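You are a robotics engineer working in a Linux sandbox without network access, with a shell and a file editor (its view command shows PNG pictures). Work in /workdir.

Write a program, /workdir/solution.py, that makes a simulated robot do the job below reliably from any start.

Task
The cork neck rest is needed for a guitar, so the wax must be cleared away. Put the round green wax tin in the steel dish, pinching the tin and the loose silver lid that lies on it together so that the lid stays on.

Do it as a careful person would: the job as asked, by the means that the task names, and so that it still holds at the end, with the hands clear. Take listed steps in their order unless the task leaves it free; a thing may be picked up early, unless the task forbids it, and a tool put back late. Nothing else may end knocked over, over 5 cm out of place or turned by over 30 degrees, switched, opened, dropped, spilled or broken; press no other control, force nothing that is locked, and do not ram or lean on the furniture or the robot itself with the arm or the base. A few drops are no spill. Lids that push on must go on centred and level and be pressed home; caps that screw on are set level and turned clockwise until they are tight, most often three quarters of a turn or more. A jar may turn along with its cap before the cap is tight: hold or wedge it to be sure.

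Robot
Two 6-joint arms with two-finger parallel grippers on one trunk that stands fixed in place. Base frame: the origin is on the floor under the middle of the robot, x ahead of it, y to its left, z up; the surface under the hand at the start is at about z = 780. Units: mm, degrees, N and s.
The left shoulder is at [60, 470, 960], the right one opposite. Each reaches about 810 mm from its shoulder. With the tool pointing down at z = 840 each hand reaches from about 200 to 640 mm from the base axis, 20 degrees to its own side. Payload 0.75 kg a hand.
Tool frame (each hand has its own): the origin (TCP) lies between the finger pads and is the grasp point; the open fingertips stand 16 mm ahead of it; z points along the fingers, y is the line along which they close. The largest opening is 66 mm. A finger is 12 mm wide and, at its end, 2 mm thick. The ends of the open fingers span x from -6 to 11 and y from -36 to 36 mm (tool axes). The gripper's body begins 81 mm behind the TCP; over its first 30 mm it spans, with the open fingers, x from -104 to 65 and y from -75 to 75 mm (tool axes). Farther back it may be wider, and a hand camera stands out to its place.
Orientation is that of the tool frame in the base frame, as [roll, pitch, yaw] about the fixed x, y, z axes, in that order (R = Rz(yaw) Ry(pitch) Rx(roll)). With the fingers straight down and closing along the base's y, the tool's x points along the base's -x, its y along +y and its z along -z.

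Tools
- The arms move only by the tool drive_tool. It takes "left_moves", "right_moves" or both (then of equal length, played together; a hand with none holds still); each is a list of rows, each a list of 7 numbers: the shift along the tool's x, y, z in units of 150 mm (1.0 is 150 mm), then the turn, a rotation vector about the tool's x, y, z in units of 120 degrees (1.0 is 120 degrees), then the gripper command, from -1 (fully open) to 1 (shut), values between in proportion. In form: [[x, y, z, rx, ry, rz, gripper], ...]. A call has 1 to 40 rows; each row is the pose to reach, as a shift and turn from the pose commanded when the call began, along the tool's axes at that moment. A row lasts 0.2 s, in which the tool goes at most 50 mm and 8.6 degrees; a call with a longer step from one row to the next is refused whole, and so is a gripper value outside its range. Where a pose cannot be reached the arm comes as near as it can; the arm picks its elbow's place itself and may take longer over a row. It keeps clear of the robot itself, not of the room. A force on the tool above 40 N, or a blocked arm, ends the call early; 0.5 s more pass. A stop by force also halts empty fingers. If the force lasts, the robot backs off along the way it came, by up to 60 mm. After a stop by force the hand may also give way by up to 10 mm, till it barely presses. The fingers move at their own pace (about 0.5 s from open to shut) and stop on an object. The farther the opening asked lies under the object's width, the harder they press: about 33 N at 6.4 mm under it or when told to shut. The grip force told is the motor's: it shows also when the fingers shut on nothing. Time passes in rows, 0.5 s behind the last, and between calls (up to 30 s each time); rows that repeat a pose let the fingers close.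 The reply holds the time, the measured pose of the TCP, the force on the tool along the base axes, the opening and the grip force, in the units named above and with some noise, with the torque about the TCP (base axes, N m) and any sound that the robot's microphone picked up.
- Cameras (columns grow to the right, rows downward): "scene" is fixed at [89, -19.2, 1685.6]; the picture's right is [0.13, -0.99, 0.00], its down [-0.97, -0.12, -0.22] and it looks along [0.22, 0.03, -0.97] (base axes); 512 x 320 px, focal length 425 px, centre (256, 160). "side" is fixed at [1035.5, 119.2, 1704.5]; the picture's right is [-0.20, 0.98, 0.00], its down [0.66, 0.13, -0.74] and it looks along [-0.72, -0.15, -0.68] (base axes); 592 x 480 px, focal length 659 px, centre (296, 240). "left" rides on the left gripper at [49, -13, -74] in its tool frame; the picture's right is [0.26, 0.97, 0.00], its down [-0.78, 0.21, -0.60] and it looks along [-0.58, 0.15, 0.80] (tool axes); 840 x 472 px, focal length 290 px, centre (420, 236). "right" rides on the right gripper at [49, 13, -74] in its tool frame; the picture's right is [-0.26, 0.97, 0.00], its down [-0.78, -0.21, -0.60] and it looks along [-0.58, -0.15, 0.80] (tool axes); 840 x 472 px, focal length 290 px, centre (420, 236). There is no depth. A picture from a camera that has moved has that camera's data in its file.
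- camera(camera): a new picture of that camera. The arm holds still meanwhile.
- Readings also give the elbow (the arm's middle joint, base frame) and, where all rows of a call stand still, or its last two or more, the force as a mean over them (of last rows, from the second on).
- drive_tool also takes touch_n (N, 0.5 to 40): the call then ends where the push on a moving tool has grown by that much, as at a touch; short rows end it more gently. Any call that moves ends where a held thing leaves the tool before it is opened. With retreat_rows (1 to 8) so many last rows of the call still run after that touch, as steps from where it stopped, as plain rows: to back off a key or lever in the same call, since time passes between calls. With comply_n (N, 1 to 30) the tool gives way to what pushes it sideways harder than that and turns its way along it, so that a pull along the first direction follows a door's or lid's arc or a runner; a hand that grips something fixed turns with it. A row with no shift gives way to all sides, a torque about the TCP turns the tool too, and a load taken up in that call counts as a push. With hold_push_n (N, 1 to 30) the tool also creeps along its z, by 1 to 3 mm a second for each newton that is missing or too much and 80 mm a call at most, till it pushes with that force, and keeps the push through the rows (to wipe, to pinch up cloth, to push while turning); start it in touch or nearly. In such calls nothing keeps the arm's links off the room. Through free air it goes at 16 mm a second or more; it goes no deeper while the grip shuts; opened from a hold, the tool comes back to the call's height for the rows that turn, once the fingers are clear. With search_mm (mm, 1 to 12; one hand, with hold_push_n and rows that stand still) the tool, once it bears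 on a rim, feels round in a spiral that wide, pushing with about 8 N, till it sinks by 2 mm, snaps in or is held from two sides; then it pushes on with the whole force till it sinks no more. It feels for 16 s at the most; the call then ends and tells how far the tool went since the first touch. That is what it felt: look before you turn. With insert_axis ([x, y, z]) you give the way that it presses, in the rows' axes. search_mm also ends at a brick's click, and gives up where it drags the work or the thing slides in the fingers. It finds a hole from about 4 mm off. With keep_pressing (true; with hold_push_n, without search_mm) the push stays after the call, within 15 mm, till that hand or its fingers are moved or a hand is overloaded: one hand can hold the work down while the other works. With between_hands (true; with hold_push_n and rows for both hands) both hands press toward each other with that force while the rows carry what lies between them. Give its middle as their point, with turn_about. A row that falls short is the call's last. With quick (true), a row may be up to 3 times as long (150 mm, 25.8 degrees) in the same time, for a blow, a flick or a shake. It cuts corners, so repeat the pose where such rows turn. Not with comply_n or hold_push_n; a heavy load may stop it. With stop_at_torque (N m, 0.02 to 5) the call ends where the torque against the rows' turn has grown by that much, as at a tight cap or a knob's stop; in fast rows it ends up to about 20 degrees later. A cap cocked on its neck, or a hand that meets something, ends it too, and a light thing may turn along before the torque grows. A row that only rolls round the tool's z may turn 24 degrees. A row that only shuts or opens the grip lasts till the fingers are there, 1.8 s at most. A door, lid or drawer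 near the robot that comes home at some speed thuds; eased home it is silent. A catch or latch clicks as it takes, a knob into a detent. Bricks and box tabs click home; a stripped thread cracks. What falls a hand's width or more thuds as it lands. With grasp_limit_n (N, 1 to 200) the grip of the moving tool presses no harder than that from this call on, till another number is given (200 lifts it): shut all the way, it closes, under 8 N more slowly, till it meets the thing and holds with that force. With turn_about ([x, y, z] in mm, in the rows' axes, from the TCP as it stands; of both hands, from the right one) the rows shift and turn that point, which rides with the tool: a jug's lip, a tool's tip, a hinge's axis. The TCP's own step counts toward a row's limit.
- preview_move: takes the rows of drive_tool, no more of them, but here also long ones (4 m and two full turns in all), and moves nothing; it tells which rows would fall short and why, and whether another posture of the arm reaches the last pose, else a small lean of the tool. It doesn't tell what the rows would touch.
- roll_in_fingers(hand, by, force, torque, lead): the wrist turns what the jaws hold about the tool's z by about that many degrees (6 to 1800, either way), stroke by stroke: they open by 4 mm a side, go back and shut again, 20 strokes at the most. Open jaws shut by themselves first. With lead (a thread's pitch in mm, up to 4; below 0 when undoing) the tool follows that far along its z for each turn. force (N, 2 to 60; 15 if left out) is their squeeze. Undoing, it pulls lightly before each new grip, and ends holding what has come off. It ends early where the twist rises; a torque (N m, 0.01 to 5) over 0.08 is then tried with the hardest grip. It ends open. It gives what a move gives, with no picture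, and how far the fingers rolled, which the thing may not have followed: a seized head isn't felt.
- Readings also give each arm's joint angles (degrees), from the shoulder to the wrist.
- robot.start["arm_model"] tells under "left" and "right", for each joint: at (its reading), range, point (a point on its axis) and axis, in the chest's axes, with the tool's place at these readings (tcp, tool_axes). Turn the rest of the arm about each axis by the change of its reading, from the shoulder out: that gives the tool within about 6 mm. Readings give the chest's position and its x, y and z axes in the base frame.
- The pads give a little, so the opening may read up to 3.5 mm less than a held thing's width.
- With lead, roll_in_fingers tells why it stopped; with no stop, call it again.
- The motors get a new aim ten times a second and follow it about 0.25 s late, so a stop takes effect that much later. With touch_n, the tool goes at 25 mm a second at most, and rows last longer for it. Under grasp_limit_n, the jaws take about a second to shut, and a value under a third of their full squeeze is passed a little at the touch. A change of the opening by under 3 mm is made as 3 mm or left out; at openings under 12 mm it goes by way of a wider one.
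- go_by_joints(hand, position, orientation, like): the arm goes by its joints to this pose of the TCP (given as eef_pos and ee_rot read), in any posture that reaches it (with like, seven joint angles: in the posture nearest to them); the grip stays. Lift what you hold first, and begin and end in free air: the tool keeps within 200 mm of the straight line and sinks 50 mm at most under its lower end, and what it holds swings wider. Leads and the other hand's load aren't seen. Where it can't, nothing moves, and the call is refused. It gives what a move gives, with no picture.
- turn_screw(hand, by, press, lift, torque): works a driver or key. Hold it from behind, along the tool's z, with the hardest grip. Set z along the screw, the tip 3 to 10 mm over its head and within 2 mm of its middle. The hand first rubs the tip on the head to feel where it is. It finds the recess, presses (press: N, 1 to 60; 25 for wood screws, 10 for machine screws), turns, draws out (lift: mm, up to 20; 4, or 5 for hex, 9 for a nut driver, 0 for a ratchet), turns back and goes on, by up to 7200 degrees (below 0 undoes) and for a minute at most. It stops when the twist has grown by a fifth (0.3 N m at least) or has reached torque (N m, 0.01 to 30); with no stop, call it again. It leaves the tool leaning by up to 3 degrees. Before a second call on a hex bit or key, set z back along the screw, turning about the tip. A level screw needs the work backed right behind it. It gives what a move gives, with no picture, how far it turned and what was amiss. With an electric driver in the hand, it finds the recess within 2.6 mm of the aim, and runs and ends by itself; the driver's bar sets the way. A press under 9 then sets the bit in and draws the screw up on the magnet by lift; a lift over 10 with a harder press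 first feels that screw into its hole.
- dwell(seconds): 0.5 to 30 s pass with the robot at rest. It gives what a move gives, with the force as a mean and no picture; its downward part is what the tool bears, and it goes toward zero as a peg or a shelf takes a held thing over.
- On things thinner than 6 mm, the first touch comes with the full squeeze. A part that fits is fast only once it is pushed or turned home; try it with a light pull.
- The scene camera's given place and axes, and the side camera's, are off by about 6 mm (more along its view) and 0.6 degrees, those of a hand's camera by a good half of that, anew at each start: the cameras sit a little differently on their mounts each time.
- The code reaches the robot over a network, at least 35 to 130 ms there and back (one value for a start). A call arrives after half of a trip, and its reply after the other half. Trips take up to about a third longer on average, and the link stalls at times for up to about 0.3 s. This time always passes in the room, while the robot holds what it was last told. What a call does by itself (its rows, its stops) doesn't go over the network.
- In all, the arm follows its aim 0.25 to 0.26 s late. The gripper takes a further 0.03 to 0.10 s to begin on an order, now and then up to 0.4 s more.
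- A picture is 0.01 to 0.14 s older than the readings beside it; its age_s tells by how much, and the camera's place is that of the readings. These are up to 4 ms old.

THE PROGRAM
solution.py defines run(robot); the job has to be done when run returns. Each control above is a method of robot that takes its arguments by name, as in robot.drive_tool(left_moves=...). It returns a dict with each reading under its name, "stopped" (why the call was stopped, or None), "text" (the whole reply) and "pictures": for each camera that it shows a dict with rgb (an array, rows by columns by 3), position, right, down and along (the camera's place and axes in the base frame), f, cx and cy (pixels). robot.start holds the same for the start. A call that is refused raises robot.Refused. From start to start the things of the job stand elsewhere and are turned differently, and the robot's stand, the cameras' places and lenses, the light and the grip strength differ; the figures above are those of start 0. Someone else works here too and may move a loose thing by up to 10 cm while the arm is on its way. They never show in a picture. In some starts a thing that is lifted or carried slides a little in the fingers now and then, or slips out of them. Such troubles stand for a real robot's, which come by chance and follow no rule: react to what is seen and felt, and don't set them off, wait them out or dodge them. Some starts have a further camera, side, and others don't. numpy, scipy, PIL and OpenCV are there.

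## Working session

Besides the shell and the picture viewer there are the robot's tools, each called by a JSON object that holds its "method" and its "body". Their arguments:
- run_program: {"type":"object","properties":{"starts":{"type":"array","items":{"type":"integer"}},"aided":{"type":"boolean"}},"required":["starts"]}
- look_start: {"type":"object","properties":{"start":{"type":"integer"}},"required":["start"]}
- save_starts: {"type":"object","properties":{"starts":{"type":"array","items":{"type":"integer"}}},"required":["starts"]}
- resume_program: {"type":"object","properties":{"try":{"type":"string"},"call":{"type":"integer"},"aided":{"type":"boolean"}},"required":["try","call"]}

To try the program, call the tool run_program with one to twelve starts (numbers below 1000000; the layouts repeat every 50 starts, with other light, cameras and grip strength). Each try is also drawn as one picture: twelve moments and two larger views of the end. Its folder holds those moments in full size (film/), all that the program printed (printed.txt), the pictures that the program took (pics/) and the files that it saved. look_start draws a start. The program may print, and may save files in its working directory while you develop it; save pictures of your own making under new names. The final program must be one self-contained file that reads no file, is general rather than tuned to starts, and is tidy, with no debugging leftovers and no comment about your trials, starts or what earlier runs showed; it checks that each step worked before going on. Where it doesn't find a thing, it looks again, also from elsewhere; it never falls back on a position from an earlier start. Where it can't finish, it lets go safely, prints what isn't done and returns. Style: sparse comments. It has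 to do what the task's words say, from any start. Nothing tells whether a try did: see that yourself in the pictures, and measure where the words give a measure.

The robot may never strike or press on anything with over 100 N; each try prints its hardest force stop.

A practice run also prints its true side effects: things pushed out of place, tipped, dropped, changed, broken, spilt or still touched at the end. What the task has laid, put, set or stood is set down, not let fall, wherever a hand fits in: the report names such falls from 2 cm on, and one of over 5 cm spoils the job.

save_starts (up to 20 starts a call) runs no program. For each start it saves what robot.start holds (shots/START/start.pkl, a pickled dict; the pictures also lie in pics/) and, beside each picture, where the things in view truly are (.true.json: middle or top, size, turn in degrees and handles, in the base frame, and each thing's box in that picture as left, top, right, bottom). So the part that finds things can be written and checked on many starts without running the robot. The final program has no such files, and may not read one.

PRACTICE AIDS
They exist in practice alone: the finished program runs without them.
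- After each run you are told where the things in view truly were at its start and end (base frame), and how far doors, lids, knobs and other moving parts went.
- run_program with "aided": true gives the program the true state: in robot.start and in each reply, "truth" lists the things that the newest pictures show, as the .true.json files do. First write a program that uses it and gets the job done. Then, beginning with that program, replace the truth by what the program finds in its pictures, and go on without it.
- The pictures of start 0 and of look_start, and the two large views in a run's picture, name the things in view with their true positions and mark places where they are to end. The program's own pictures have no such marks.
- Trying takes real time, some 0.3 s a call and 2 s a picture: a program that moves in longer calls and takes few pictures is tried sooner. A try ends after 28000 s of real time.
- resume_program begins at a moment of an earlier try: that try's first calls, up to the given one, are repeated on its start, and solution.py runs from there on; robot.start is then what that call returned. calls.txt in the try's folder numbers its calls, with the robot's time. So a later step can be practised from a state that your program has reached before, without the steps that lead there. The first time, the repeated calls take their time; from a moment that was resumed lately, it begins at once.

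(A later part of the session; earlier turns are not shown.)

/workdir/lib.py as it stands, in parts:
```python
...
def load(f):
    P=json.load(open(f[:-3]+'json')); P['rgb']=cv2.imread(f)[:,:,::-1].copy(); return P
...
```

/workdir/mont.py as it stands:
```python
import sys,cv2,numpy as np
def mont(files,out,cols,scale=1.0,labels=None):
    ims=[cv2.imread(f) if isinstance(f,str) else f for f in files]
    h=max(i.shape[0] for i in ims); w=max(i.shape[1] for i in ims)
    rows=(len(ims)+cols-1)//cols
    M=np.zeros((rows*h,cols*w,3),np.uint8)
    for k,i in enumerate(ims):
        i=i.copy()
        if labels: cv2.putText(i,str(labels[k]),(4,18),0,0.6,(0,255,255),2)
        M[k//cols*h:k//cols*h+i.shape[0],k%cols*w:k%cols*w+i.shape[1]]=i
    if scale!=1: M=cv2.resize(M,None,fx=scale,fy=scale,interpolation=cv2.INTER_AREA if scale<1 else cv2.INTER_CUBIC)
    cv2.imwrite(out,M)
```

```bash
cd /workdir && ls && cat runs/007_start0/log.txt && cat runs/007_start0/calls.txt | head -50
```

```text
arm0.py
arm1.py
crop.py
exp4.py
explore1.py
explore2.py
explore3.py
fb.pkl
fb2.pkl
fits.pkl
kin.py
lib.py
mont.py
pics
runs
shots
show.py
solution.py
start0
t1.py
t10.py
t11.py
t12.py
t13.py
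t14.py
t15.py
t16.py
t2.py
t3.py
t4.py
t5.py
t6.py
t7.py
t8.py
t9.py
tab.py
vis.py
   step [271.8  76.9 940. ] err [-0.04  0.89  1.5 ] [-0.19 -0.05 -0.3 ] off [-0.16  0.31  0.25  0.81  0.27 -0.82] F [  0.3 -16.8   5.7] o 65.9
cal [ 49.92  13.78 -74.47] 0.66
stack [-2.01 16.45 -1.29] [1.12 0.46 2.21] 0.73 0.93
want [  1.49 -65.98  53.12] [0.15 2.51 1.4 ]
   step [321.7  95.3 873.4] err [ 0.15 -0.02 -0.55] [ 0.42 -0.    0.29] off [ 0.1   0.27  0.69  0.37  0.01 -0.05] F [ -4.1 -18.3   7.6] o 65.9
stack [-0.9  13.52 -2.19] [0.9  0.63 2.15] 0.74 0.9 tip [-62.71  -9.51  11.63]
want [-2.95  0.   27.1 ] [ 0.34 -0.35 -0.56]
   step [347.9  99.9 871.8] err [-0.57 -0.57 -1.38] [-0.37  0.04  0.05] off [0.16 0.25 0.95 0.49 0.02 0.18] F [ -5.8 -19.2   9. ] o 65.9
   step [348.3 102.2 875. ] err [-0.17  1.73  1.82] [ 0.39 -0.04  0.05] off [ 0.04  1.41  0.46  0.31  0.18 -0.23] F [-2.2 -7.6  1.9] o 65.9
   step [348.  100.8 872.7] err [-0.47  0.33 -0.48] [-0.05  0.03  0.05] off [ 0.04  2.46 -0.2   0.31  0.18 -0.05] F [ 2.5 17.8 -7.9] o 65.9
stack [-0.91 12.37 -1.86] [0.85 0.63 2.16] 0.75 0.89 tip [-36.21  -4.47  10.49]
want [-1.52  0.84  8.  ] [-0.03 -0.05 -0.01]
   step [356.5 100.4 870.1] err [ 0.4  -1.29 -3.37] [-0.28  0.26 -0.05] off [0.09 0.39 0.83 0.59 0.12 0.33] F [ -4.2 -19.3   7.9] o 65.9
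   step [356.4 102.3 873.2] err [ 0.3   0.61 -0.27] [-0.23 -0.24  0.25] off [-0.23  2.5   0.81  0.2   0.38  0.26] F [-0.3 -7.3 -4. ] o 65.9
stack [-0.93 12.02 -1.39] [0.8  0.58 2.16] 0.74 0.89 tip [-27.9   -2.73  11.16]
want [-0.8   0.73 -0.6 ] [ 0.13 -0.24  0.23]
   step [356.2 101.2 871.7] err [ 0.13 -0.15 -2.22] [-0.11 -0.07  0.24] off [-0.29  2.68 -0.   -0.32  0.46  0.12] F [ 5.1 18.4 -9.1] o 65.9
   step [356.9 100.7 872.6] err [ 0.83 -0.65 -1.32] [-0.01  0.27 -0.35] off [-0.33  2.84  0.53  0.16  0.44  0.07] F [ 0.2 -3.6 -5.2] o 65.9
   step [356.5 101.  873. ] err [ 0.43 -0.35 -0.92] [ 0.05  0.08 -0.06] off [-0.16  2.92 -0.07  0.34  0.27  0.14] F [  2.9  18.8 -10.6] o 65.9
   step [356.4 101.5 874.4] err [0.33 0.15 0.48] [ 0.15  0.11 -0.06] off [-0.05  2.89  0.17  0.36  0.25  0.14] F [  2.5  18.4 -12.1] o 65.9
stack [-0.73 12.   -1.69] [0.81 0.54 2.25] 0.71 0.89 tip [-27.8   -3.76  12.47]
   fingers [356.6 101.4 875.1] 31.9 0.2 [ 0.7  4.4 -7.8]
held [ -1.48 -12.67  43.51] [ 0.    1.   -0.01] 0.7 0.97
   fingers [356.8 101.4 875.8] 19.6 33.2 [ 0.4  3.3 -0.3]
held [ -3.21 -12.24  44.07] [ 0.02  1.   -0.02] 0.33 0.77
   step [357.1 100.1 894.5] err [ 0.3 -1.3 -6.3] [-0.31  0.32 -0.29] off [-0.04  3.32 -0.16  0.47 -0.02  0.3 ] F [  4.1  22.  -12.8] o 19.6
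   step [356.7 100.6 900. ] err [-0.1 -0.8 -0.8] [-0.32  0.01 -0.1 ] off [-0.02  3.3   0.01  0.57 -0.09  0.08] F [  5.1  22.  -13.2] o 19.6
held [ -2.78 -11.87  43.95] [ 0.    1.   -0.02] 0.31 0.77
   step [356.5 100.7 940.7] err [-0.2  0.1  0.7] [0.29 0.09 0.2 ] off [-0.04  3.11  0.18  0.21  0.08  0.53] F [  3.7  22.3 -11.7] o 19.6
held [-3.12 -7.75 44.57] [-0.01  0.99 -0.11] 0.39 0.74
clock: 34.3
left_eef_pos: [381.0, 419.8, 1051.9]
left_ee_rot: [179.8, -1.5, -180.0]
left_wrist_force: [4.1, 0.4, 0.8]
left_moment: [0.04, -0.02, 0.02]
left_opening: 65.9
left_finger_force: 0.0
left_joint angles: [8.8, -5.5, 0.0, 97.9, 0.0, 89.2, 8.8]
left_elbow: [90.2, 465.1, 1263.8]
right_eef_pos: [356.5, 100.7, 940.7]
right_ee_rot: [90.4, -1.2, 107.2]
right_wrist_force: [3.7, 22.3, -11.7]
right_moment: [0.06, -0.23, -0.17]
right_opening: 19.6
right_finger_force: 33.0
right_joint angles: [78.3, 50.7, 0.0, 72.1, 73.7, -65.7, 37.4]
right_elbow: [115.0, -205.9, 1104.0]
right joints allow a turn about the tool's z of: [130.0, -210.0]
chest position: [0.1, -0.1, 960.0]
chest axes: [[1.0, 0.0, 0.0], [0.0, 1.0, 0.0], [0.0, 0.0, 1.0]]
   step [355.1  99.6 937.4] err [-1.4 -1.1 -3.3] [-0.48 -0.15 -0.  ] off [ 0.27  3.24  1.09 -0.16 -0.1   0.82] F [-1.2  0.6 -9.6] o 19.6
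held [-2.13 -5.99 43.87] [-0.03  0.99 -0.15] 0.42 0.68
held [-1.78 -2.55 42.73] [ 0.01  0.98 -0.21] 0.71 0.67
1 1.6 s go_by_joints
2 5.7 s go_by_joints
3 7.5 s drive_tool
4 7.7 s camera
5 12.9 s drive_tool
6 13.2 s camera
7 15.1 s drive_tool
8 16.2 s drive_tool
9 17.2 s drive_tool
10 17.4 s camera
11 18.8 s drive_tool
12 19.8 s drive_tool
13 19.9 s camera
14 21.1 s drive_tool
15 22.2 s drive_tool
16 23.3 s drive_tool
17 24.4 s drive_tool
18 24.5 s camera
19 26.1 s drive_tool
20 26.2 s camera
21 28.1 s drive_tool
22 28.3 s camera
23 30.8 s drive_tool
24 32.1 s drive_tool
25 32.2 s camera
26 34.3 s drive_tool
27 34.4 s camera
28 37.1 s drive_tool
29 37.3 s camera
30 43.0 s dwell
31 43.1 s camera
```

```bash
cd /workdir && cat kin.py vis.py
```

```text
import numpy as np
from scipy.spatial.transform import Rotation as Rot
from scipy.optimize import least_squares

def unit(v):
    v=np.asarray(v,float); return v/np.linalg.norm(v)
def rpy(R): return Rot.from_matrix(R).as_euler('xyz',degrees=True).tolist()
def from_rpy(a): return Rot.from_euler('xyz',a,degrees=True).as_matrix()
def side_pose(yaw,pitch,up):
    a,p=np.radians([yaw,pitch])
    z=np.array([np.cos(a)*np.cos(p),np.sin(a)*np.cos(p),-np.sin(p)])
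    y=up*np.array([np.cos(a)*np.sin(p),np.sin(a)*np.sin(p),np.cos(p)])
    return np.column_stack([np.cross(y,z),y,z])
class Model:
    def __init__(s,start,hand):
        m=start['arm_model'][hand]
        C=np.array(start['chest axes']).T; c=np.array(start['chest position'])
        s.idx=[i for i in range(7) if np.linalg.norm(m['axis'][i])>0.5]
        s.at=np.array(m['at'])[s.idx]; s.rng=np.array(m['range'])[s.idx]
        s.pt=np.array(m['point'])[s.idx]@C.T+c; s.ax=np.array(m['axis'])[s.idx]@C.T
        s.ax/=np.linalg.norm(s.ax,axis=1)[:,None]
        s.tcp=C@np.array(m['tcp'])+c; s.R=C@np.array(m['tool_axes']).T
    def fk(s,q):
        R=np.eye(3); t=np.zeros(3)
        Rs=Rot.from_rotvec(s.ax*np.radians(q-s.at)[:,None]).as_matrix()
        for Ri,p in zip(Rs,s.pt):
            t=t+R@(p-Ri@p); R=R@Ri
        return R@s.tcp+t,R@s.R
    def ik(s,p,R,q0):
        def f(q):
            a,B=s.fk(q); return np.r_[a-p,200*Rot.from_matrix(B@R.T).as_rotvec()]
        r=least_squares(f,np.clip(q0,s.rng[:,0]+1,s.rng[:,1]-1),bounds=(s.rng[:,0],s.rng[:,1]),max_nfev=60)
        return r.x,np.linalg.norm(r.fun)
import cv2
from scipy.ndimage import map_coordinates

UP=np.array([0.,0.,1.])
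WARM,GREEN,BRIGHT,CORK=8,9,10,11

def turn(v): return Rot.from_rotvec(v).as_matrix()
def ramp(a,lo,hi): return np.clip((a-lo)/(hi-lo),0,1)

class View:
    def __init__(s,pic,eye=None,axes=None):
        s.rgb=np.asarray(pic['rgb'])
        s.eye=np.array(pic['position'],float) if eye is None else eye
        s.axes=np.column_stack([pic['right'],pic['down'],pic['along']]) if axes is None else axes
        s.f,s.centre=pic['f'],np.array([pic['cx'],pic['cy']])-0.5
        s.h,s.w=s.rgb.shape[:2]
        s.blind=np.zeros((s.h,s.w),np.uint8)
        r,g,b=cv2.split(np.log(cv2.GaussianBlur(s.rgb.astype(np.float32),(0,0),0.9)+12))
        s.tones=np.dstack([(r+g+b)/3,1.5*(r-g),g-b])
        s.gx=cv2.Sobel(s.tones,-1,1,0,scale=1/8); s.gy=cv2.Sobel(s.tones,-1,0,1,scale=1/8)
    def project(s,X):
        c=(X-s.eye)@s.axes
        return c[...,:2]/np.maximum(c[...,2:],1)*s.f+s.centre
    def seen(s,uv,margin=2):
        u,v=np.rint(uv).astype(int).T
        ok=(u>=margin)&(v>=margin)&(u<s.w-margin)&(v<s.h-margin)
        ok[ok]=s.blind[v[ok],u[ok]]==0
        return ok
    def normals(s,X,T):
        d=s.project(X+0.2*T)-s.project(X)
        return d[:,::-1]*[1,-1]/(np.linalg.norm(d,axis=1,keepdims=True)+1e-9)
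    def hide(s,X,margin=4):
        hull=cv2.convexHull(np.clip(s.project(X),-4000,4000).astype(np.int32))
        cv2.fillConvexPoly(s.blind,hull,1); cv2.polylines(s.blind,[hull],True,1,2*margin)
    def strength(s,uv,n):
        u,v=uv[...,0].astype(np.float32),uv[...,1].astype(np.float32)
        gx,gy=(cv2.remap(g,u,v,cv2.INTER_LINEAR) for g in (s.gx,s.gy))
        return edge_strength(gx,gy,n[:,0,None,None],n[:,1,None,None])
    def maps(s,spread):
        out=[]
        for a in np.arange(8)*np.pi/8:
            e=edge_strength(s.gx,s.gy,np.cos(a),np.sin(a)); e=(e/(e+0.05)).astype(np.float32)
            e=cv2.GaussianBlur(cv2.dilate(cv2.GaussianBlur(e,(0,0),0.8),np.ones((2*spread+1,)*2)),(0,0),0.4+0.5*spread)
            out.append(e)
        lum,rg,gb=cv2.split(s.tones-np.median(s.tones[::4,::4],axis=(0,1)))
        rg=rg/1.5
        out+= [ramp(rg+gb,0.12,0.4)*ramp(-rg,-0.42,-0.28)*ramp(lum,0.1,0.5),ramp(-rg,0.08,0.3)*ramp(gb,-0.05,0.08),ramp(lum,0.1,0.6)*ramp(-np.abs(rg+gb),-0.5,-0.3),ramp(rg,0.12,0.3)*ramp(gb,0.1,0.3)]
        out=np.array(out,np.float32)
        fill=np.median(out[:,::4,::4],axis=(1,2))
        out[:,s.blind>0]=fill[:,None]
        out[:,[0,-1],:]=fill[:,None,None]; out[:,:,[0,-1]]=fill[:,None,None]
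        return out

def edge_strength(gx,gy,nx,ny):
    across=np.sqrt(((gx*nx+gy*ny)**2).sum(-1)); along=np.sqrt(((gx*ny-gy*nx)**2).sum(-1))
    return np.maximum(across-0.8*along,0)

def ring(r,z,n=64):
    a=(np.arange(n)+0.5)*2*np.pi/n
    out=np.column_stack([np.cos(a),np.sin(a),0*a])
    return out*r+z*UP,np.cross(UP,out),out
def segment(a,b,n):
    a,b=np.array(a,float),np.array(b,float)
    return a+(b-a)*((np.arange(n)+0.5)/n)[:,None],np.tile(unit(b-a),(n,1))
def crossing(P,eye,z):
    t=(z-P[:,2])/(eye[2]-P[:,2]+1e-9)
    return np.where(t>0,np.linalg.norm((P+t[:,None]*(eye-P))[:,:2],axis=1),1e9)
def flanks(r0,z0,r1,z1,eye,n):
    d=np.hypot(*eye[:2]); k=(r1-r0)/(z1-z0); c=(r0+k*(eye[2]-z0))/max(d,1e-6)
    if abs(c)>0.95: return []
    out=[np.array([np.cos(a),np.sin(a),0]) for a in np.arctan2(eye[1],eye[0])+np.array([-1,1])*np.arccos(c)]
    return [segment(o*r0+z0*UP,o*r1+z1*UP,n) for o in out]
def join(parts): return np.vstack([p[0] for p in parts]),np.vstack([p[1] for p in parts])

D=dict(tr=45.2,tz=2.0,lr0=46.3,lz0=16.5,lr=46.6,lz=24.5,dr=32.2,dz=17.1,
       rr=74.7,rz=41.5,fr=62.8,fz=12.3,h1=66.3,w=26.6,L=50.,H=84.,T=25.)
def tin_edges(eye):
    parts=[]
    for r,z in ((D['tr'],D['tz']),(D['lr0'],D['lz0'])):
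        P,T,out=ring(r,z); ok=((eye-P)*out).sum(1)>0.1*np.linalg.norm(eye); parts.append((P[ok],T[ok]))
    P,T,out=ring(D['lr'],D['lz']); ok=(((eye-P)*out).sum(1)>0)|(eye[2]>D['lz']+0.08*np.linalg.norm(eye)); parts.append((P[ok],T[ok]))
    P,T,out=ring(D['dr'],D['dz'],48); ok=crossing(P,eye,D['lz'])<D['lr']-6; parts.append((P[ok],T[ok]))
    if eye[2]<1.2*np.hypot(*eye[:2]): parts+=flanks(D['tr'],3,D['tr'],14,eye,5)+flanks(D['lr0'],18,D['lr'],23,eye,3)
    return join(parts)
def tin_patches(eye):
    P,_,out=ring(D['tr'],8,48); band=P[(((eye-P)*out).sum(1)>0.3*np.linalg.norm(eye))]
    P=ring(38,D['dz'],48)[0]; wax=P[crossing(P,eye,D['lz'])<D['lr']-3]
    P=ring(22,D['dz'],24)[0]; disc=P[crossing(P,eye,D['lz'])<D['lr']-3]
    return [(band,GREEN,0.4),(wax,WARM,0.5),(disc,WARM,-0.4)]
def dish_edges(eye):
    parts=[ring(D['rr'],D['rz'],96)[:2]]
    P,T,_=ring(D['fr'],D['fz'],80); ok=crossing(P,eye,D['rz'])<D['rr']-3; parts.append((P[ok],T[ok]))
    return join(parts)
def dish_patches(eye):
    P=np.vstack([ring(r,D['fz'],24)[0] for r in (30,50)])
    return [(P[crossing(P,eye,D['rz'])<D['rr']-3],BRIGHT,0.3),(ring(D['rr']+10,D['rz'],32)[0],BRIGHT,-0.3)]

def scan(view,maps,edges,patches,p,R,shifts):
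    eye=R.T@(view.eye-p)
    P,T=edges(eye); X=P@R.T+p; n=view.normals(X,T@R.T)
    layer=np.rint(np.arctan2(n[:,1],n[:,0])*8/np.pi).astype(int)%8
    weight=np.full(len(X),1/len(X))
    for Q,k,w in patches(eye):
        if len(Q)>3:
            X=np.vstack([X,Q@R.T+p]); layer=np.r_[layer,[k]*len(Q)]; weight=np.r_[weight,[w/len(Q)]*len(Q)]
    c=((X-view.eye)@view.axes).astype(np.float32); d=(shifts@view.axes).astype(np.float32)
    k=view.f/np.maximum(c[:,2]+d[:,2:],1)
    u=np.clip((c[:,0]+d[:,:1])*k+view.centre[0]+0.5,0,view.w-1).astype(np.int32)
    v=np.clip((c[:,1]+d[:,1:2])*k+view.centre[1]+0.5,0,view.h-1).astype(np.int32)
    return maps.ravel()[(layer*view.h+v)*view.w+u]@weight

def refine(view,edges,p,R,prior,reach=(6,4,3,2,2,2)):
    p0,R0,sp,sr=prior
    W=np.diag(np.r_[np.ones(3)/sp,np.ones(3)/np.radians(sr)]**2)
    share=0
    for span in reach:
        P,T=edges(R.T@(view.eye-p)); X=P@R.T+p
        uv=view.project(X); ok=view.seen(uv); total=len(X)
        if ok.sum()<15: return p,R,0.,0.
        X,uv=X[ok],uv[ok]; n=view.normals(X,T[ok]@R.T)
        t=np.arange(-span-1,span+1.01,0.5)
        e=view.strength(uv[:,None]+t[:,None]*n[:,None],n)
        peak=(e[:,1:-1]>e[:,:-2])&(e[:,1:-1]>=e[:,2:])
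        merit=peak*e[:,1:-1]/(e[:,1:-1]+0.05)*np.exp(-0.5*(t[1:-1]/(span+0.5))**2)
        k=merit.argmax(1)+1; i=np.arange(len(k))
        a,b,c=e[i,k-1],e[i,k],e[i,k+1]
        off=t[k]+np.clip(0.25*(a-c)/np.minimum(a-2*b+c,-1e-6),-0.25,0.25)
        w=(merit.max(1)>0)*b/(b+0.03)
        G=np.column_stack([((view.project(X+0.1*a)-uv)*n).sum(1)*10 for a in np.eye(3)])
        J=np.hstack([G,np.cross(X-p,G)])
        pull=np.r_[p0-p,Rot.from_matrix(R0@R.T).as_rotvec()]
        x=np.zeros(6)
        for scale in (span,0.6*span,0.35*span):
            k=w/(1+((off-J@x)/scale)**2)**2*0.3
            x=np.linalg.solve(J.T@(J*k[:,None])+W,J.T@(k*off)+W@pull)
        p,R=p+x[:3],turn(x[3:])@R
        share=np.mean(w*np.exp(-0.5*((off-J@x)/0.9)**2))
    return p,R,share,ok.sum()/total

def peaks(shifts,score,count,apart):
    score=score.copy(); out=[]
    for _ in range(count):
        k=score.argmax(); out.append((score[k],shifts[k]))
        score[np.linalg.norm(shifts-shifts[k],axis=1)<apart]=-9
    return out

def locate(view,edges,patches,p,R,within,lean):
    along=unit(p-view.eye); side=unit(np.cross(along,R[:,2])); up=np.cross(side,along)
    dist=np.linalg.norm(p-view.eye); step=dist/80
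    a=np.arange(-within,within+step/2,step); b=np.arange(-within,within+step,2.5*step)
    shifts=np.stack(np.meshgrid(a,a,b),-1).reshape(-1,3)
    shifts=shifts[np.linalg.norm(shifts,axis=1)<=within*1.1+step]@np.array([side,up,along])
    maps=view.maps(2); seeds=[]
    for tilt in ((-0.7*lean,0,0.7*lean) if lean>2.5 else (0,)):
        Rk=turn(side*np.radians(tilt))@R
        seeds+=[(s,p+d,Rk) for s,d in peaks(shifts,scan(view,maps,edges,patches,p,Rk,shifts),4,3*step)]
    seeds.sort(key=lambda a:-a[0])
    best=None
    for _,pk,Rk in seeds[:8]:
        fit=refine(view,edges,pk,Rk,(p,R,within,lean))
        merit=fit[2]*min(1,fit[3]/0.6)+0.5*scan(view,maps,edges,patches,fit[0],fit[1],np.zeros((1,3)))[0]
        if best is None or merit>best[0]: best=(merit,fit)
    return best[1]+(best[0],)

def draw(view,edges,p,R,im=None,col=(0,0,255),S=1):
    if im is None: im=cv2.resize(view.rgb[:,:,::-1].copy(),None,fx=S,fy=S,interpolation=cv2.INTER_CUBIC)
    P,T=edges(R.T@(view.eye-p)); uv=view.project(P@R.T+p)
    for (u,v),ok in zip(uv,view.seen(uv)):
        cv2.circle(im,(int(((u+.5)*S-.5)*8),int(((v+.5)*S-.5)*8)),8,col if ok else (255,0,0),-1,cv2.LINE_AA,3)
    return im

FINGER_EDGES=np.array([[[7.0,32.9,15.0],[-3.3,33.2,15.1]],[[-3.2,33.6,8.9],[-27.8,40.2,-61.1]],[[9.5,37.4,10.5],[20.4,59.6,-42.4]],
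  [[0.9,35.3,-6.9],[-17.2,40.1,-57.8]],[[3.2,35.1,-5.9],[11.7,39.3,-48.1]],[[9.8,33.7,9.6],[17.6,37.9,-30.8]]])
FINGER_HULLS=[np.array([[8,33,16],[-4,33,16],[8.5,35.5,16],[-4,35.5,16],[-30,41,-66],[20.5,60,-42],[20,39,-42],[20,41,-66]]),
  np.array([[19,39,-38],[20,60,-42],[27,40,-50],[27,62,-51],[31,41,-60],[31,63,-60],[0,41,-66],[20,63,-70]])]
def both_fingers(P,opening):
    P=P+[0,(opening-66)/2,0]
    return P,P*[1,-1,1]
def calibrate(pic,eye,axes,opening):
    view=View(pic,eye,axes)
    model=join([segment(a-eye,b-eye,n) for F in both_fingers(FINGER_EDGES,opening) for (a,b),n in zip(F,(5,25,25,20,20,20))])
    edges=lambda _:model
    a=np.arange(-8,8.1,1.); shifts=np.stack(np.meshgrid(a,a,np.arange(-14,14.1,1.5)),-1).reshape(-1,3)@axes.T
    d=shifts[scan(view,view.maps(3),edges,lambda _:[],eye,np.eye(3),shifts).argmax()]
    p,R,share,_=refine(view,edges,eye+d,np.eye(3),(eye,np.eye(3),4,0.2),(10,8,6,4,3,2,2))
    return eye+R.T@(eye-p),R.T@axes,share

def rest_edges(eye):
    L,H,T,h,w=D['L'],D['H'],D['T'],D['h1'],D['w']
    outline=np.array([[0,-L,0],[0,L,0],[0,L,h],[0,w,H],[0,-w,H],[0,-L,h]],float)
    after=np.roll(outline,-1,0); x=np.array([1.,0,0])
    facing=(np.cross(after-outline,x)*(eye-outline)).sum(1)>0
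    parts=[]
    for k,(a,b) in enumerate(zip(outline,after)):
        for side in (-1,1):
            if k!=3 and (facing[k] or side*eye[0]>T): parts.append(segment(a+side*T*x,b+side*T*x,int(np.linalg.norm(b-a)/4)))
        if k not in (3,4) and (facing[k] or facing[k-1]): parts.append(segment(a-T*x,a+T*x,10))
    return join(parts)
def tin_hull(p,R):
    return np.vstack([ring(D['tr'],0,24)[0],ring(D['lr'],D['lz'],24)[0]])@R.T+p

def stack_edges(eye):
    drop=UP*(D['H']-0.5)
    P,T=rest_edges(eye+drop); P=P-drop
    ok=np.all([crossing(P,eye,z)>D['lr']+2 for z in (1,8,16,24)],axis=0)
    return join([(P[ok],T[ok]),tin_edges(eye)])

def sweep(view,edges,patches,z,maps=None):
    maps=view.maps(1) if maps is None else maps
    a=np.arange(-48,48.1,3.); shifts=np.stack(np.meshgrid(a,a,[0.]),-1).reshape(-1,3)
    seeds=[]
    for x in range(230,760,99):
        for y in range(-380,400,99):
            p=np.array([x,y,z],float); s=scan(view,maps,edges,patches,p,np.eye(3),shifts)
            seeds.append((s.max(),p+shifts[s.argmax()]))
    seeds.sort(key=lambda a:-a[0])
    return seeds
```

```bash
cd /workdir && cat arm1.py exp4.py show.py
```

```text
LOG=open("log.txt","w",buffering=1)
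def log(*a): print(*[np.round(x,2) if isinstance(x,(np.ndarray,float,np.floating)) else x for x in a],file=LOG)
def rv(R): return Rot.from_matrix(R).as_rotvec(degrees=True)
EYE=np.array([48.7,13,-74.]); AXES=Rot.from_matrix(np.array([[-0.256, -0.7758, -0.5767], [0.9667, -0.2054, -0.1529], [0.0002, -0.5966, 0.8025]])).as_matrix()
class Arm:
    def __init__(s,robot,hand):
        s.robot,s.hand=robot,hand
        s.m=Model(robot.start,hand)
        s.read(robot.start)
        s.cmd=(s.p.copy(),s.R.copy()); s.qc=s.q.copy()
        s.grip=-1.0
        s.lag={1:np.array([-0.17,0.2,-0.15,0.07,-0.08,-0.08]),-1:np.array([0.17,2.4,0.85,0.47,0.32,0.32])}
        s.eye,s.axes=EYE,AXES
    def read(s,r):
        h=s.hand
        s.p=np.array(r[h+'_eef_pos']); s.R=from_rpy(r[h+'_ee_rot'])
        s.q=s.m.ik(s.p,s.R,np.array(r[h+'_joint angles'])[s.m.idx])[0]
        s.opening=r[h+'_opening']; s.force=np.array(r[h+'_wrist_force']); s.last=r
    def jump(s,p,R,like=None):
        kw=dict(like=list(np.insert(like,2,0.).astype(float))) if like is not None else {}
        r=s.robot.go_by_joints(hand=s.hand,position=list(map(float,p)),orientation=rpy(R),**kw)
        s.cmd=(np.array(p,float),R); s.read(r); s.qc=s.m.ik(*s.cmd,s.q)[0]
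    def send(s,aims,grips=None,**kw):
        p0,R0=s.cmd; poses=[s.m.fk(q) for q in aims]
        rows=[[*(R0.T@(p-p0)/150),*(Rot.from_matrix(R0.T@R).as_rotvec(degrees=True)/120),s.grip if grips is None else grips[i]] for i,(p,R) in enumerate(poses)]
        r=s.robot.drive_tool(**{s.hand+'_moves':[list(map(float,x)) for x in rows]},**kw)
        s.cmd=poses[-1]; s.qc=aims[-1]; s.read(r)
        if r['stopped']: print('STOP',r['stopped']); log(r['text'])
        return r
    def step(s,p,R,mm=12,deg=4,learn=True,**kw):
        w_=Rot.from_matrix(s.R.T@R).as_rotvec()
        n=int(max(1,np.ceil(np.linalg.norm(p-s.p)/mm),np.ceil(np.degrees(np.linalg.norm(w_))/deg)))
        q=s.q; aims=[]; run=np.zeros(6); now=s.q-s.qc
        up,down=np.minimum(s.lag[1],now),np.maximum(s.lag[-1],now)
        for k in range(1,n+1):
            qn,e=s.m.ik(s.p+(p-s.p)*k/n,s.R@turn(w_*k/n),q)
            d=qn-q; run=np.where(d*run>0,run+d,d); way=np.where(np.abs(run)>0.05,np.sign(run),0); q=qn
            aims.append(q-np.select([way>0,way<0],[up,down],(up+down)/2))
        s.send(aims+aims[-1:],**kw)
        slid=(run+s.q-q)*way>0.12
        if learn:
            for k in (1,-1): s.lag[k]=np.where(slid&(way==k),0.3*s.lag[k]+0.7*(s.q-s.qc),s.lag[k])
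        log('   step',s.p,'err',s.p-p,rv(s.R@R.T),'off',s.q-s.qc,'F',s.force,'o',s.opening)
    def move(s,p,R,tol=1.0,tries=4,**kw):
        for k in range(tries):
            s.step(p,R,**kw)
            if np.linalg.norm(s.p-p)<tol: break
    def fingers(s,mms,**kw):
        g=[float(np.clip(1-mm/33,-1,1)) for mm in mms]; s.grip=g[-1]
        r=s.send([s.qc]*len(g),g,**kw)
        log('   fingers',s.p,s.opening,r[s.hand+'_finger_force'],s.force)
    def look(s,cal=False):
        pic=s.robot.camera(camera=s.hand)['pictures'][s.hand]
        if cal:
            s.eye,s.axes,sh=calibrate(pic,EYE,AXES,s.opening); log('cal',s.eye,sh)
        R=Rot.from_matrix(np.column_stack([pic['right'],pic['down'],pic['along']])@AXES.T).as_matrix()
        p=np.array(pic['position'])-R@EYE
        s.pp,s.RR=p,R
        v=View(pic,p+R@s.eye,R@s.axes)
        for H in FINGER_HULLS:
            for F in both_fingers(H,s.opening): v.hide(F@R.T+p)
        return v
NP=[0]
def snap(v,*fits):
    im=None
    for E_,p,R in fits: im=draw(v,E_,p,R,im)
    if im is None: im=v.rgb[:,:,::-1]
    NP[0]+=1; cv2.imwrite(f'dbg_{NP[0]:02d}.png',im)
def run(robot):
    np.set_printoptions(precision=2,suppress=True,linewidth=200)
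    T={t['name']:np.array(t['centre']) for t in robot.start['truth']}
    L,A=Arm(robot,'left'),Arm(robot,'right')
    tin=T['open wax tin']-[0,0,10.5]; dish=T['steel parts dish']-[0,0,21]
    L.jump([380,420,1060],from_rpy([180,0,180]))
    G=side_pose(15,0,1); z=G[:,2]; x=G[:,0]
    A.jump(tin-z*130+x*10+[0,0,120],G,[63,56,77,44,-52,59])
    A.move(tin-z*130+x*10+[0,0,75],G,tol=4)
    v=A.look(cal=True)
    p,R,sh,seen,mer=locate(v,tin_edges,tin_patches,tin,np.eye(3),40,6)
    p,R,sh,seen=max((refine(v,stack_edges,p,R@turn(UP*np.radians(a)),(p,R,5,4)) for a in (-6,-3,0,3,6)),key=lambda a:a[2])
    log('stack',p-tin,rv(R),sh,seen); snap(v,(stack_edges,p,R))
    tip=np.array([-28.5,-3,11.5])
    for back in (35,8,0,0):
        Rg=R@G; pg=p+R@tip-Rg@[1.8,0,16+back]
        log('want',Rg.T@(pg-A.p),rv(A.R.T@Rg))
        A.move(pg,Rg,mm=8,tol=1.5 if back else 0.8)
        v=A.look()
        p,R,sh,seen=refine(v,stack_edges,p,R,(p,R,5,2),(10,8,6,4,3,2,2))
        log('stack',p-tin,rv(R),sh,seen,'tip',R.T@(A.pp+A.RR@[1.8,0,16]-p)); snap(v,(stack_edges,p,R))
    def held():
        v=A.look(); snap(v)
        a,B,sh,seen=refine(v,tin_edges,A.pp+A.RR@rel[0],A.RR@rel[1],(A.pp+A.RR@rel[0],A.RR@rel[1],5,6),(10,8,6,4,3,2,2))
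        rel[:]=A.RR.T@(a-A.pp),A.RR.T@B
        log('held',rel[0],rel[1][:,2],sh,seen)
    rel=[A.RR.T@(p-A.pp),A.RR.T@R]
    A.fingers([55,45,38,32]); held()
    A.fingers([28,24,20,0,0]); held()
    A.move(A.p+[0,0,25],A.R,mm=4,tol=4); held()
    A.move(A.p+[0,0,40],A.R,mm=8,tol=4); held()
    log(A.last['text'])
    A.move(A.p,A.R@turn([np.radians(30),0,0]),tol=4); held()
    robot.dwell(seconds=5); held()
import sys,glob,cv2
from mont import mont
d=sys.argv[1]; ks=[int(a) for a in sys.argv[2].split(',')] if len(sys.argv)>2 and sys.argv[2]!='all' else None
box=[int(a) for a in sys.argv[3].split(',')] if len(sys.argv)>3 else [150,0,600,300]
cols=int(sys.argv[4]) if len(sys.argv)>4 else 4
fs=sorted(glob.glob(d+'/dbg_*.png')); n=[int(f[-6:-4]) for f in fs]
sel=[(k,f) for k,f in zip(n,fs) if ks is None or k in ks]
mont([cv2.imread(f)[box[1]:box[3],box[0]:box[2]] for k,f in sel],'pics/e1.png',cols,float(sys.argv[5]) if len(sys.argv)>5 else 1,[k for k,f in sel])
```

```bash
cd /workdir && python3 show.py runs/007_start0 all 150,0,700,330 3 && ls runs/007_start0 runs/007_start0/film
```

```text
runs/007_start0:
calls.txt
dbg_01.png
dbg_02.png
dbg_03.png
dbg_04.png
dbg_05.png
dbg_06.png
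dbg_07.png
dbg_08.png
dbg_09.png
dbg_10.png
dbg_11.png
film
film.png
log.txt
pics
printed.txt
solution.py

runs/007_start0/film:
00_0s.png
01_6s.png
02_6s.png
03_13s.png
04_19s.png
05_24s.png
06_24s.png
07_31s.png
08_37s.png
09_43s.png
10_43s.png
11_43s.png
```

View /workdir/pics/e1.png

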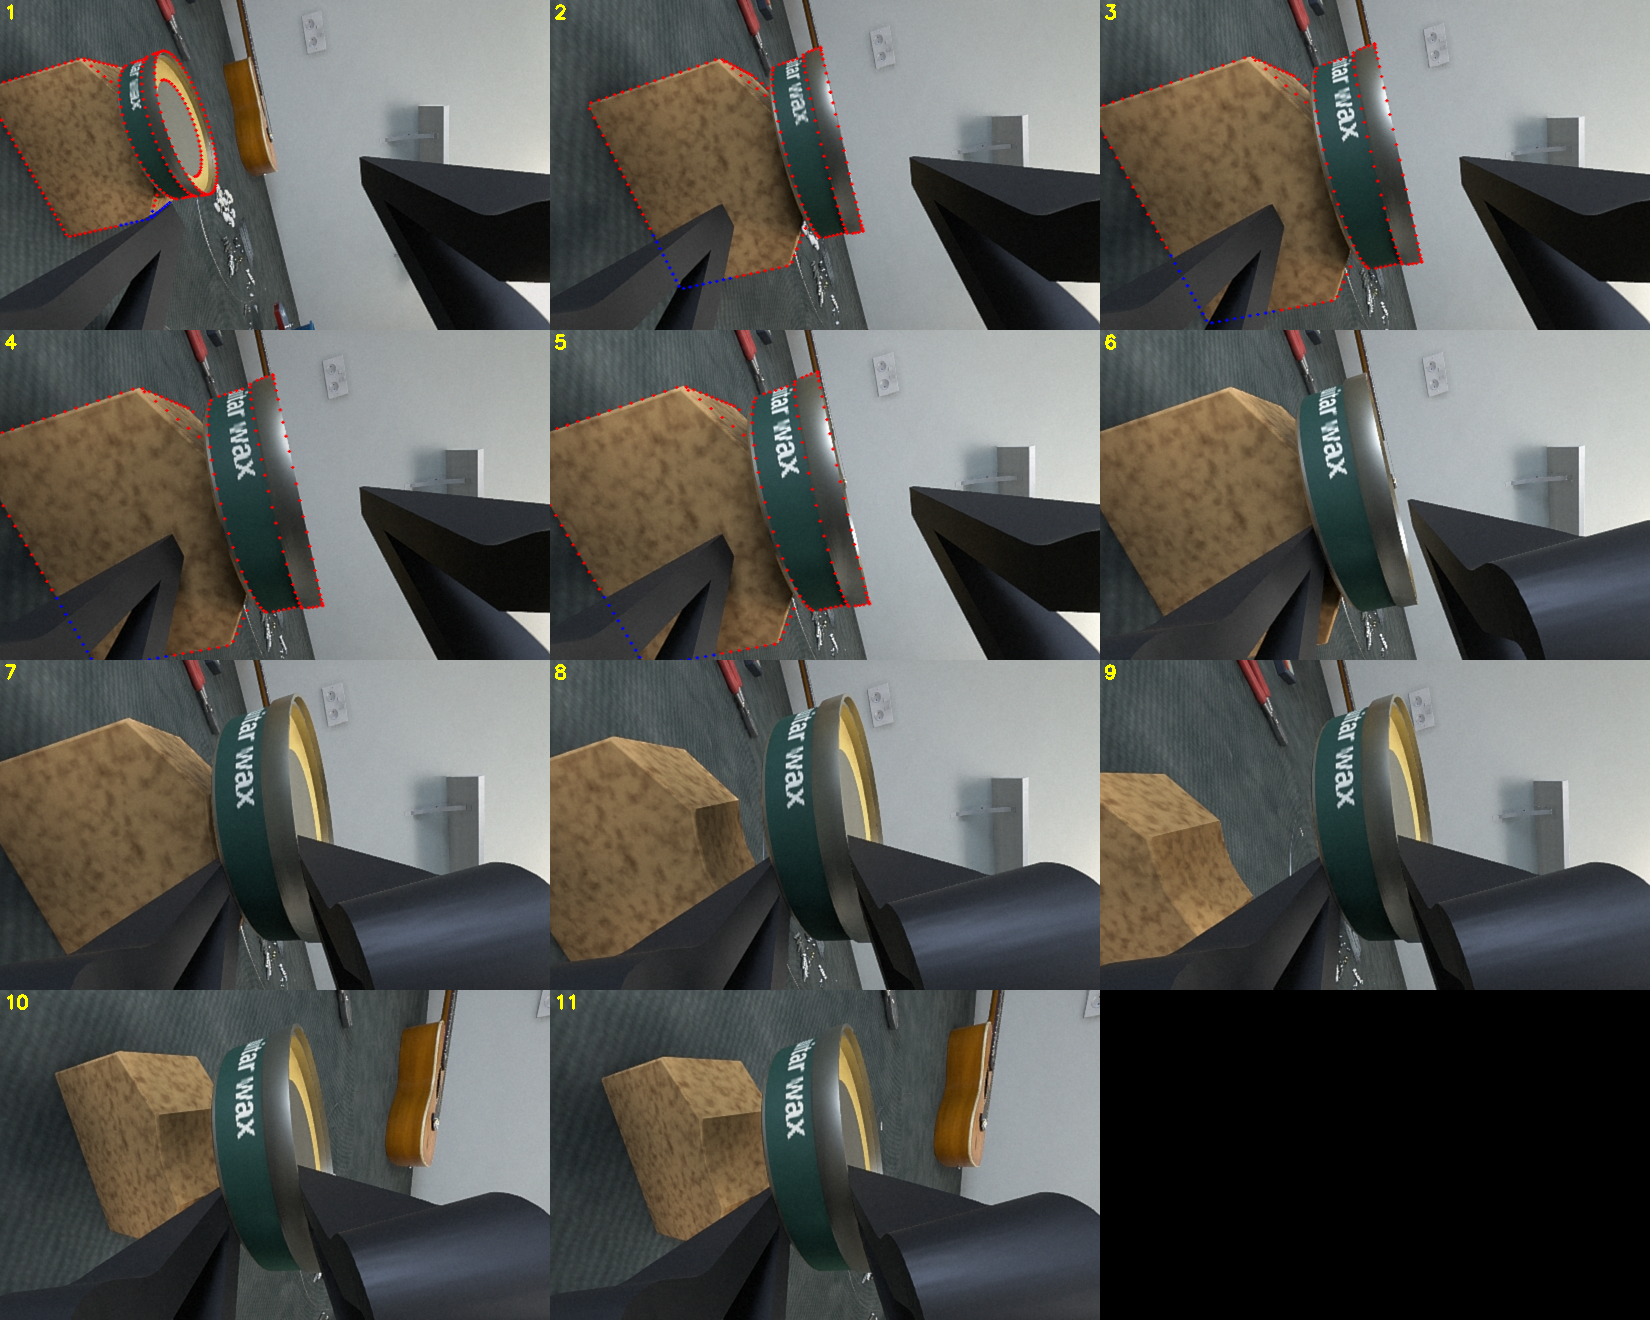

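```bash
cd /workdir && cat lib.py mont.py && python3 -c "
import pickle,numpy as np
s=pickle.load(open('shots/0/start.pkl','rb'))
np.set_printoptions(precision=2,suppress=True)
print(s.keys())
for h in ('right',):
  m=s['arm_model'][h]
  for k in m: print(k,np.array(m[k]))
"; cat shots/0/pics/*scene*.true.json | head -60
```

```text
exec(open('kin.py').read()); exec(open('vis.py').read())
import json,glob,pickle,time,os
from mont import mont
np.set_printoptions(precision=2,suppress=True,linewidth=200)
def load(f):
    P=json.load(open(f[:-3]+'json')); P['rgb']=cv2.imread(f)[:,:,::-1].copy(); return P
def truth(i):
    T={}
    for f in glob.glob(f'shots/{i%50}/pics/*.true.json'):
        for t in json.load(open(f))['things']: T[t['name']]=np.array(t['centre'])
    return T['open wax tin']-[0,0,10.5],T['steel parts dish']-[0,0,21]
EYE=np.array([48.7,13,-74.]); AXES=Rot.from_matrix(np.array([[-0.256, -0.7758, -0.5767], [0.9667, -0.2054, -0.1529], [0.0002, -0.5966, 0.8025]])).as_matrix()
import sys,cv2,numpy as np
def mont(files,out,cols,scale=1.0,labels=None):
    ims=[cv2.imread(f) if isinstance(f,str) else f for f in files]
    h=max(i.shape[0] for i in ims); w=max(i.shape[1] for i in ims)
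    rows=(len(ims)+cols-1)//cols
    M=np.zeros((rows*h,cols*w,3),np.uint8)
    for k,i in enumerate(ims):
        i=i.copy()
        if labels: cv2.putText(i,str(labels[k]),(4,18),0,0.6,(0,255,255),2)
        M[k//cols*h:k//cols*h+i.shape[0],k%cols*w:k%cols*w+i.shape[1]]=i
    if scale!=1: M=cv2.resize(M,None,fx=scale,fy=scale,interpolation=cv2.INTER_AREA if scale<1 else cv2.INTER_CUBIC)
    cv2.imwrite(out,M)
dict_keys(['stopped', 'text', 'clock', 'left_eef_pos', 'left_ee_rot', 'left_wrist_force', 'left_moment', 'left_opening', 'left_finger_force', 'left_joint angles', 'left_elbow', 'right_eef_pos', 'right_ee_rot', 'right_wrist_force', 'right_moment', 'right_opening', 'right_finger_force', 'right_joint angles', 'right_elbow', 'chest position', 'chest axes', 'pictures', 'arm_model'])
at [51.34 14.07  0.   74.33  0.06 92.33 51.31]
range [[-175.  175.]
 [-104.   70.]
 [   0.    0.]
 [   2.  178.]
 [-175.  175.]
 [-105.  126.]
 [-175.  175.]]
point [[  60.  -470.   -48.1]
 [  60.  -470.     0. ]
 [  60.  -470.     0. ]
 [ 141.7 -367.9  276.5]
 [ 266.6 -211.8  282.1]
 [ 329.  -133.8  284.9]
 [ 328.1 -134.7  180.1]]
axis [[ 0.    0.    1.  ]
 [-0.78  0.62  0.  ]
 [ 0.    0.    0.  ]
 [-0.78  0.62  0.  ]
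 [ 0.62  0.78  0.03]
 [-0.78  0.62  0.  ]
 [-0.01 -0.01 -1.  ]]
slides [False False False False False False False]
tcp [ 327.3 -135.6   85.2]
tool_axes [[-1.    0.    0.01]
 [ 0.    1.   -0.01]
 [-0.01 -0.01 -1.  ]]
{"time_s": 0.0, "things": [{"name": "open wax tin", "centre": [400.0, 100.0, 874.0], "size": [90.0, 90.0, 22.0], "yaw": -90.0, "tilt": 0, "foot_top_z": [863.0, 885.0], "box": [195, 72, 240, 118]}, {"name": "steel parts dish", "centre": [306.0, -73.0, 801.0], "size": [150.0, 146.0, 42.0], "yaw": 127.0, "tilt": 0, "foot_top_z": [780.0, 822.0], "box": [259, 122, 330, 191]}, {"name": "wax tin lid", "centre": [400.0, 100.0, 884.0], "size": [95.0, 95.0, 8.0], "yaw": -90.0, "tilt": 0, "foot_top_z": [880.0, 888.0], "box": [194, 71, 240, 116]}, {"name": "cork neck rest", "centre": [400.0, 100.0, 822.0], "size": [100.0, 50.0, 84.0], "yaw": -90.0, "tilt": 0, "foot_top_z": [780.0, 864.0], "box": [194, 91, 245, 124]}]}
```

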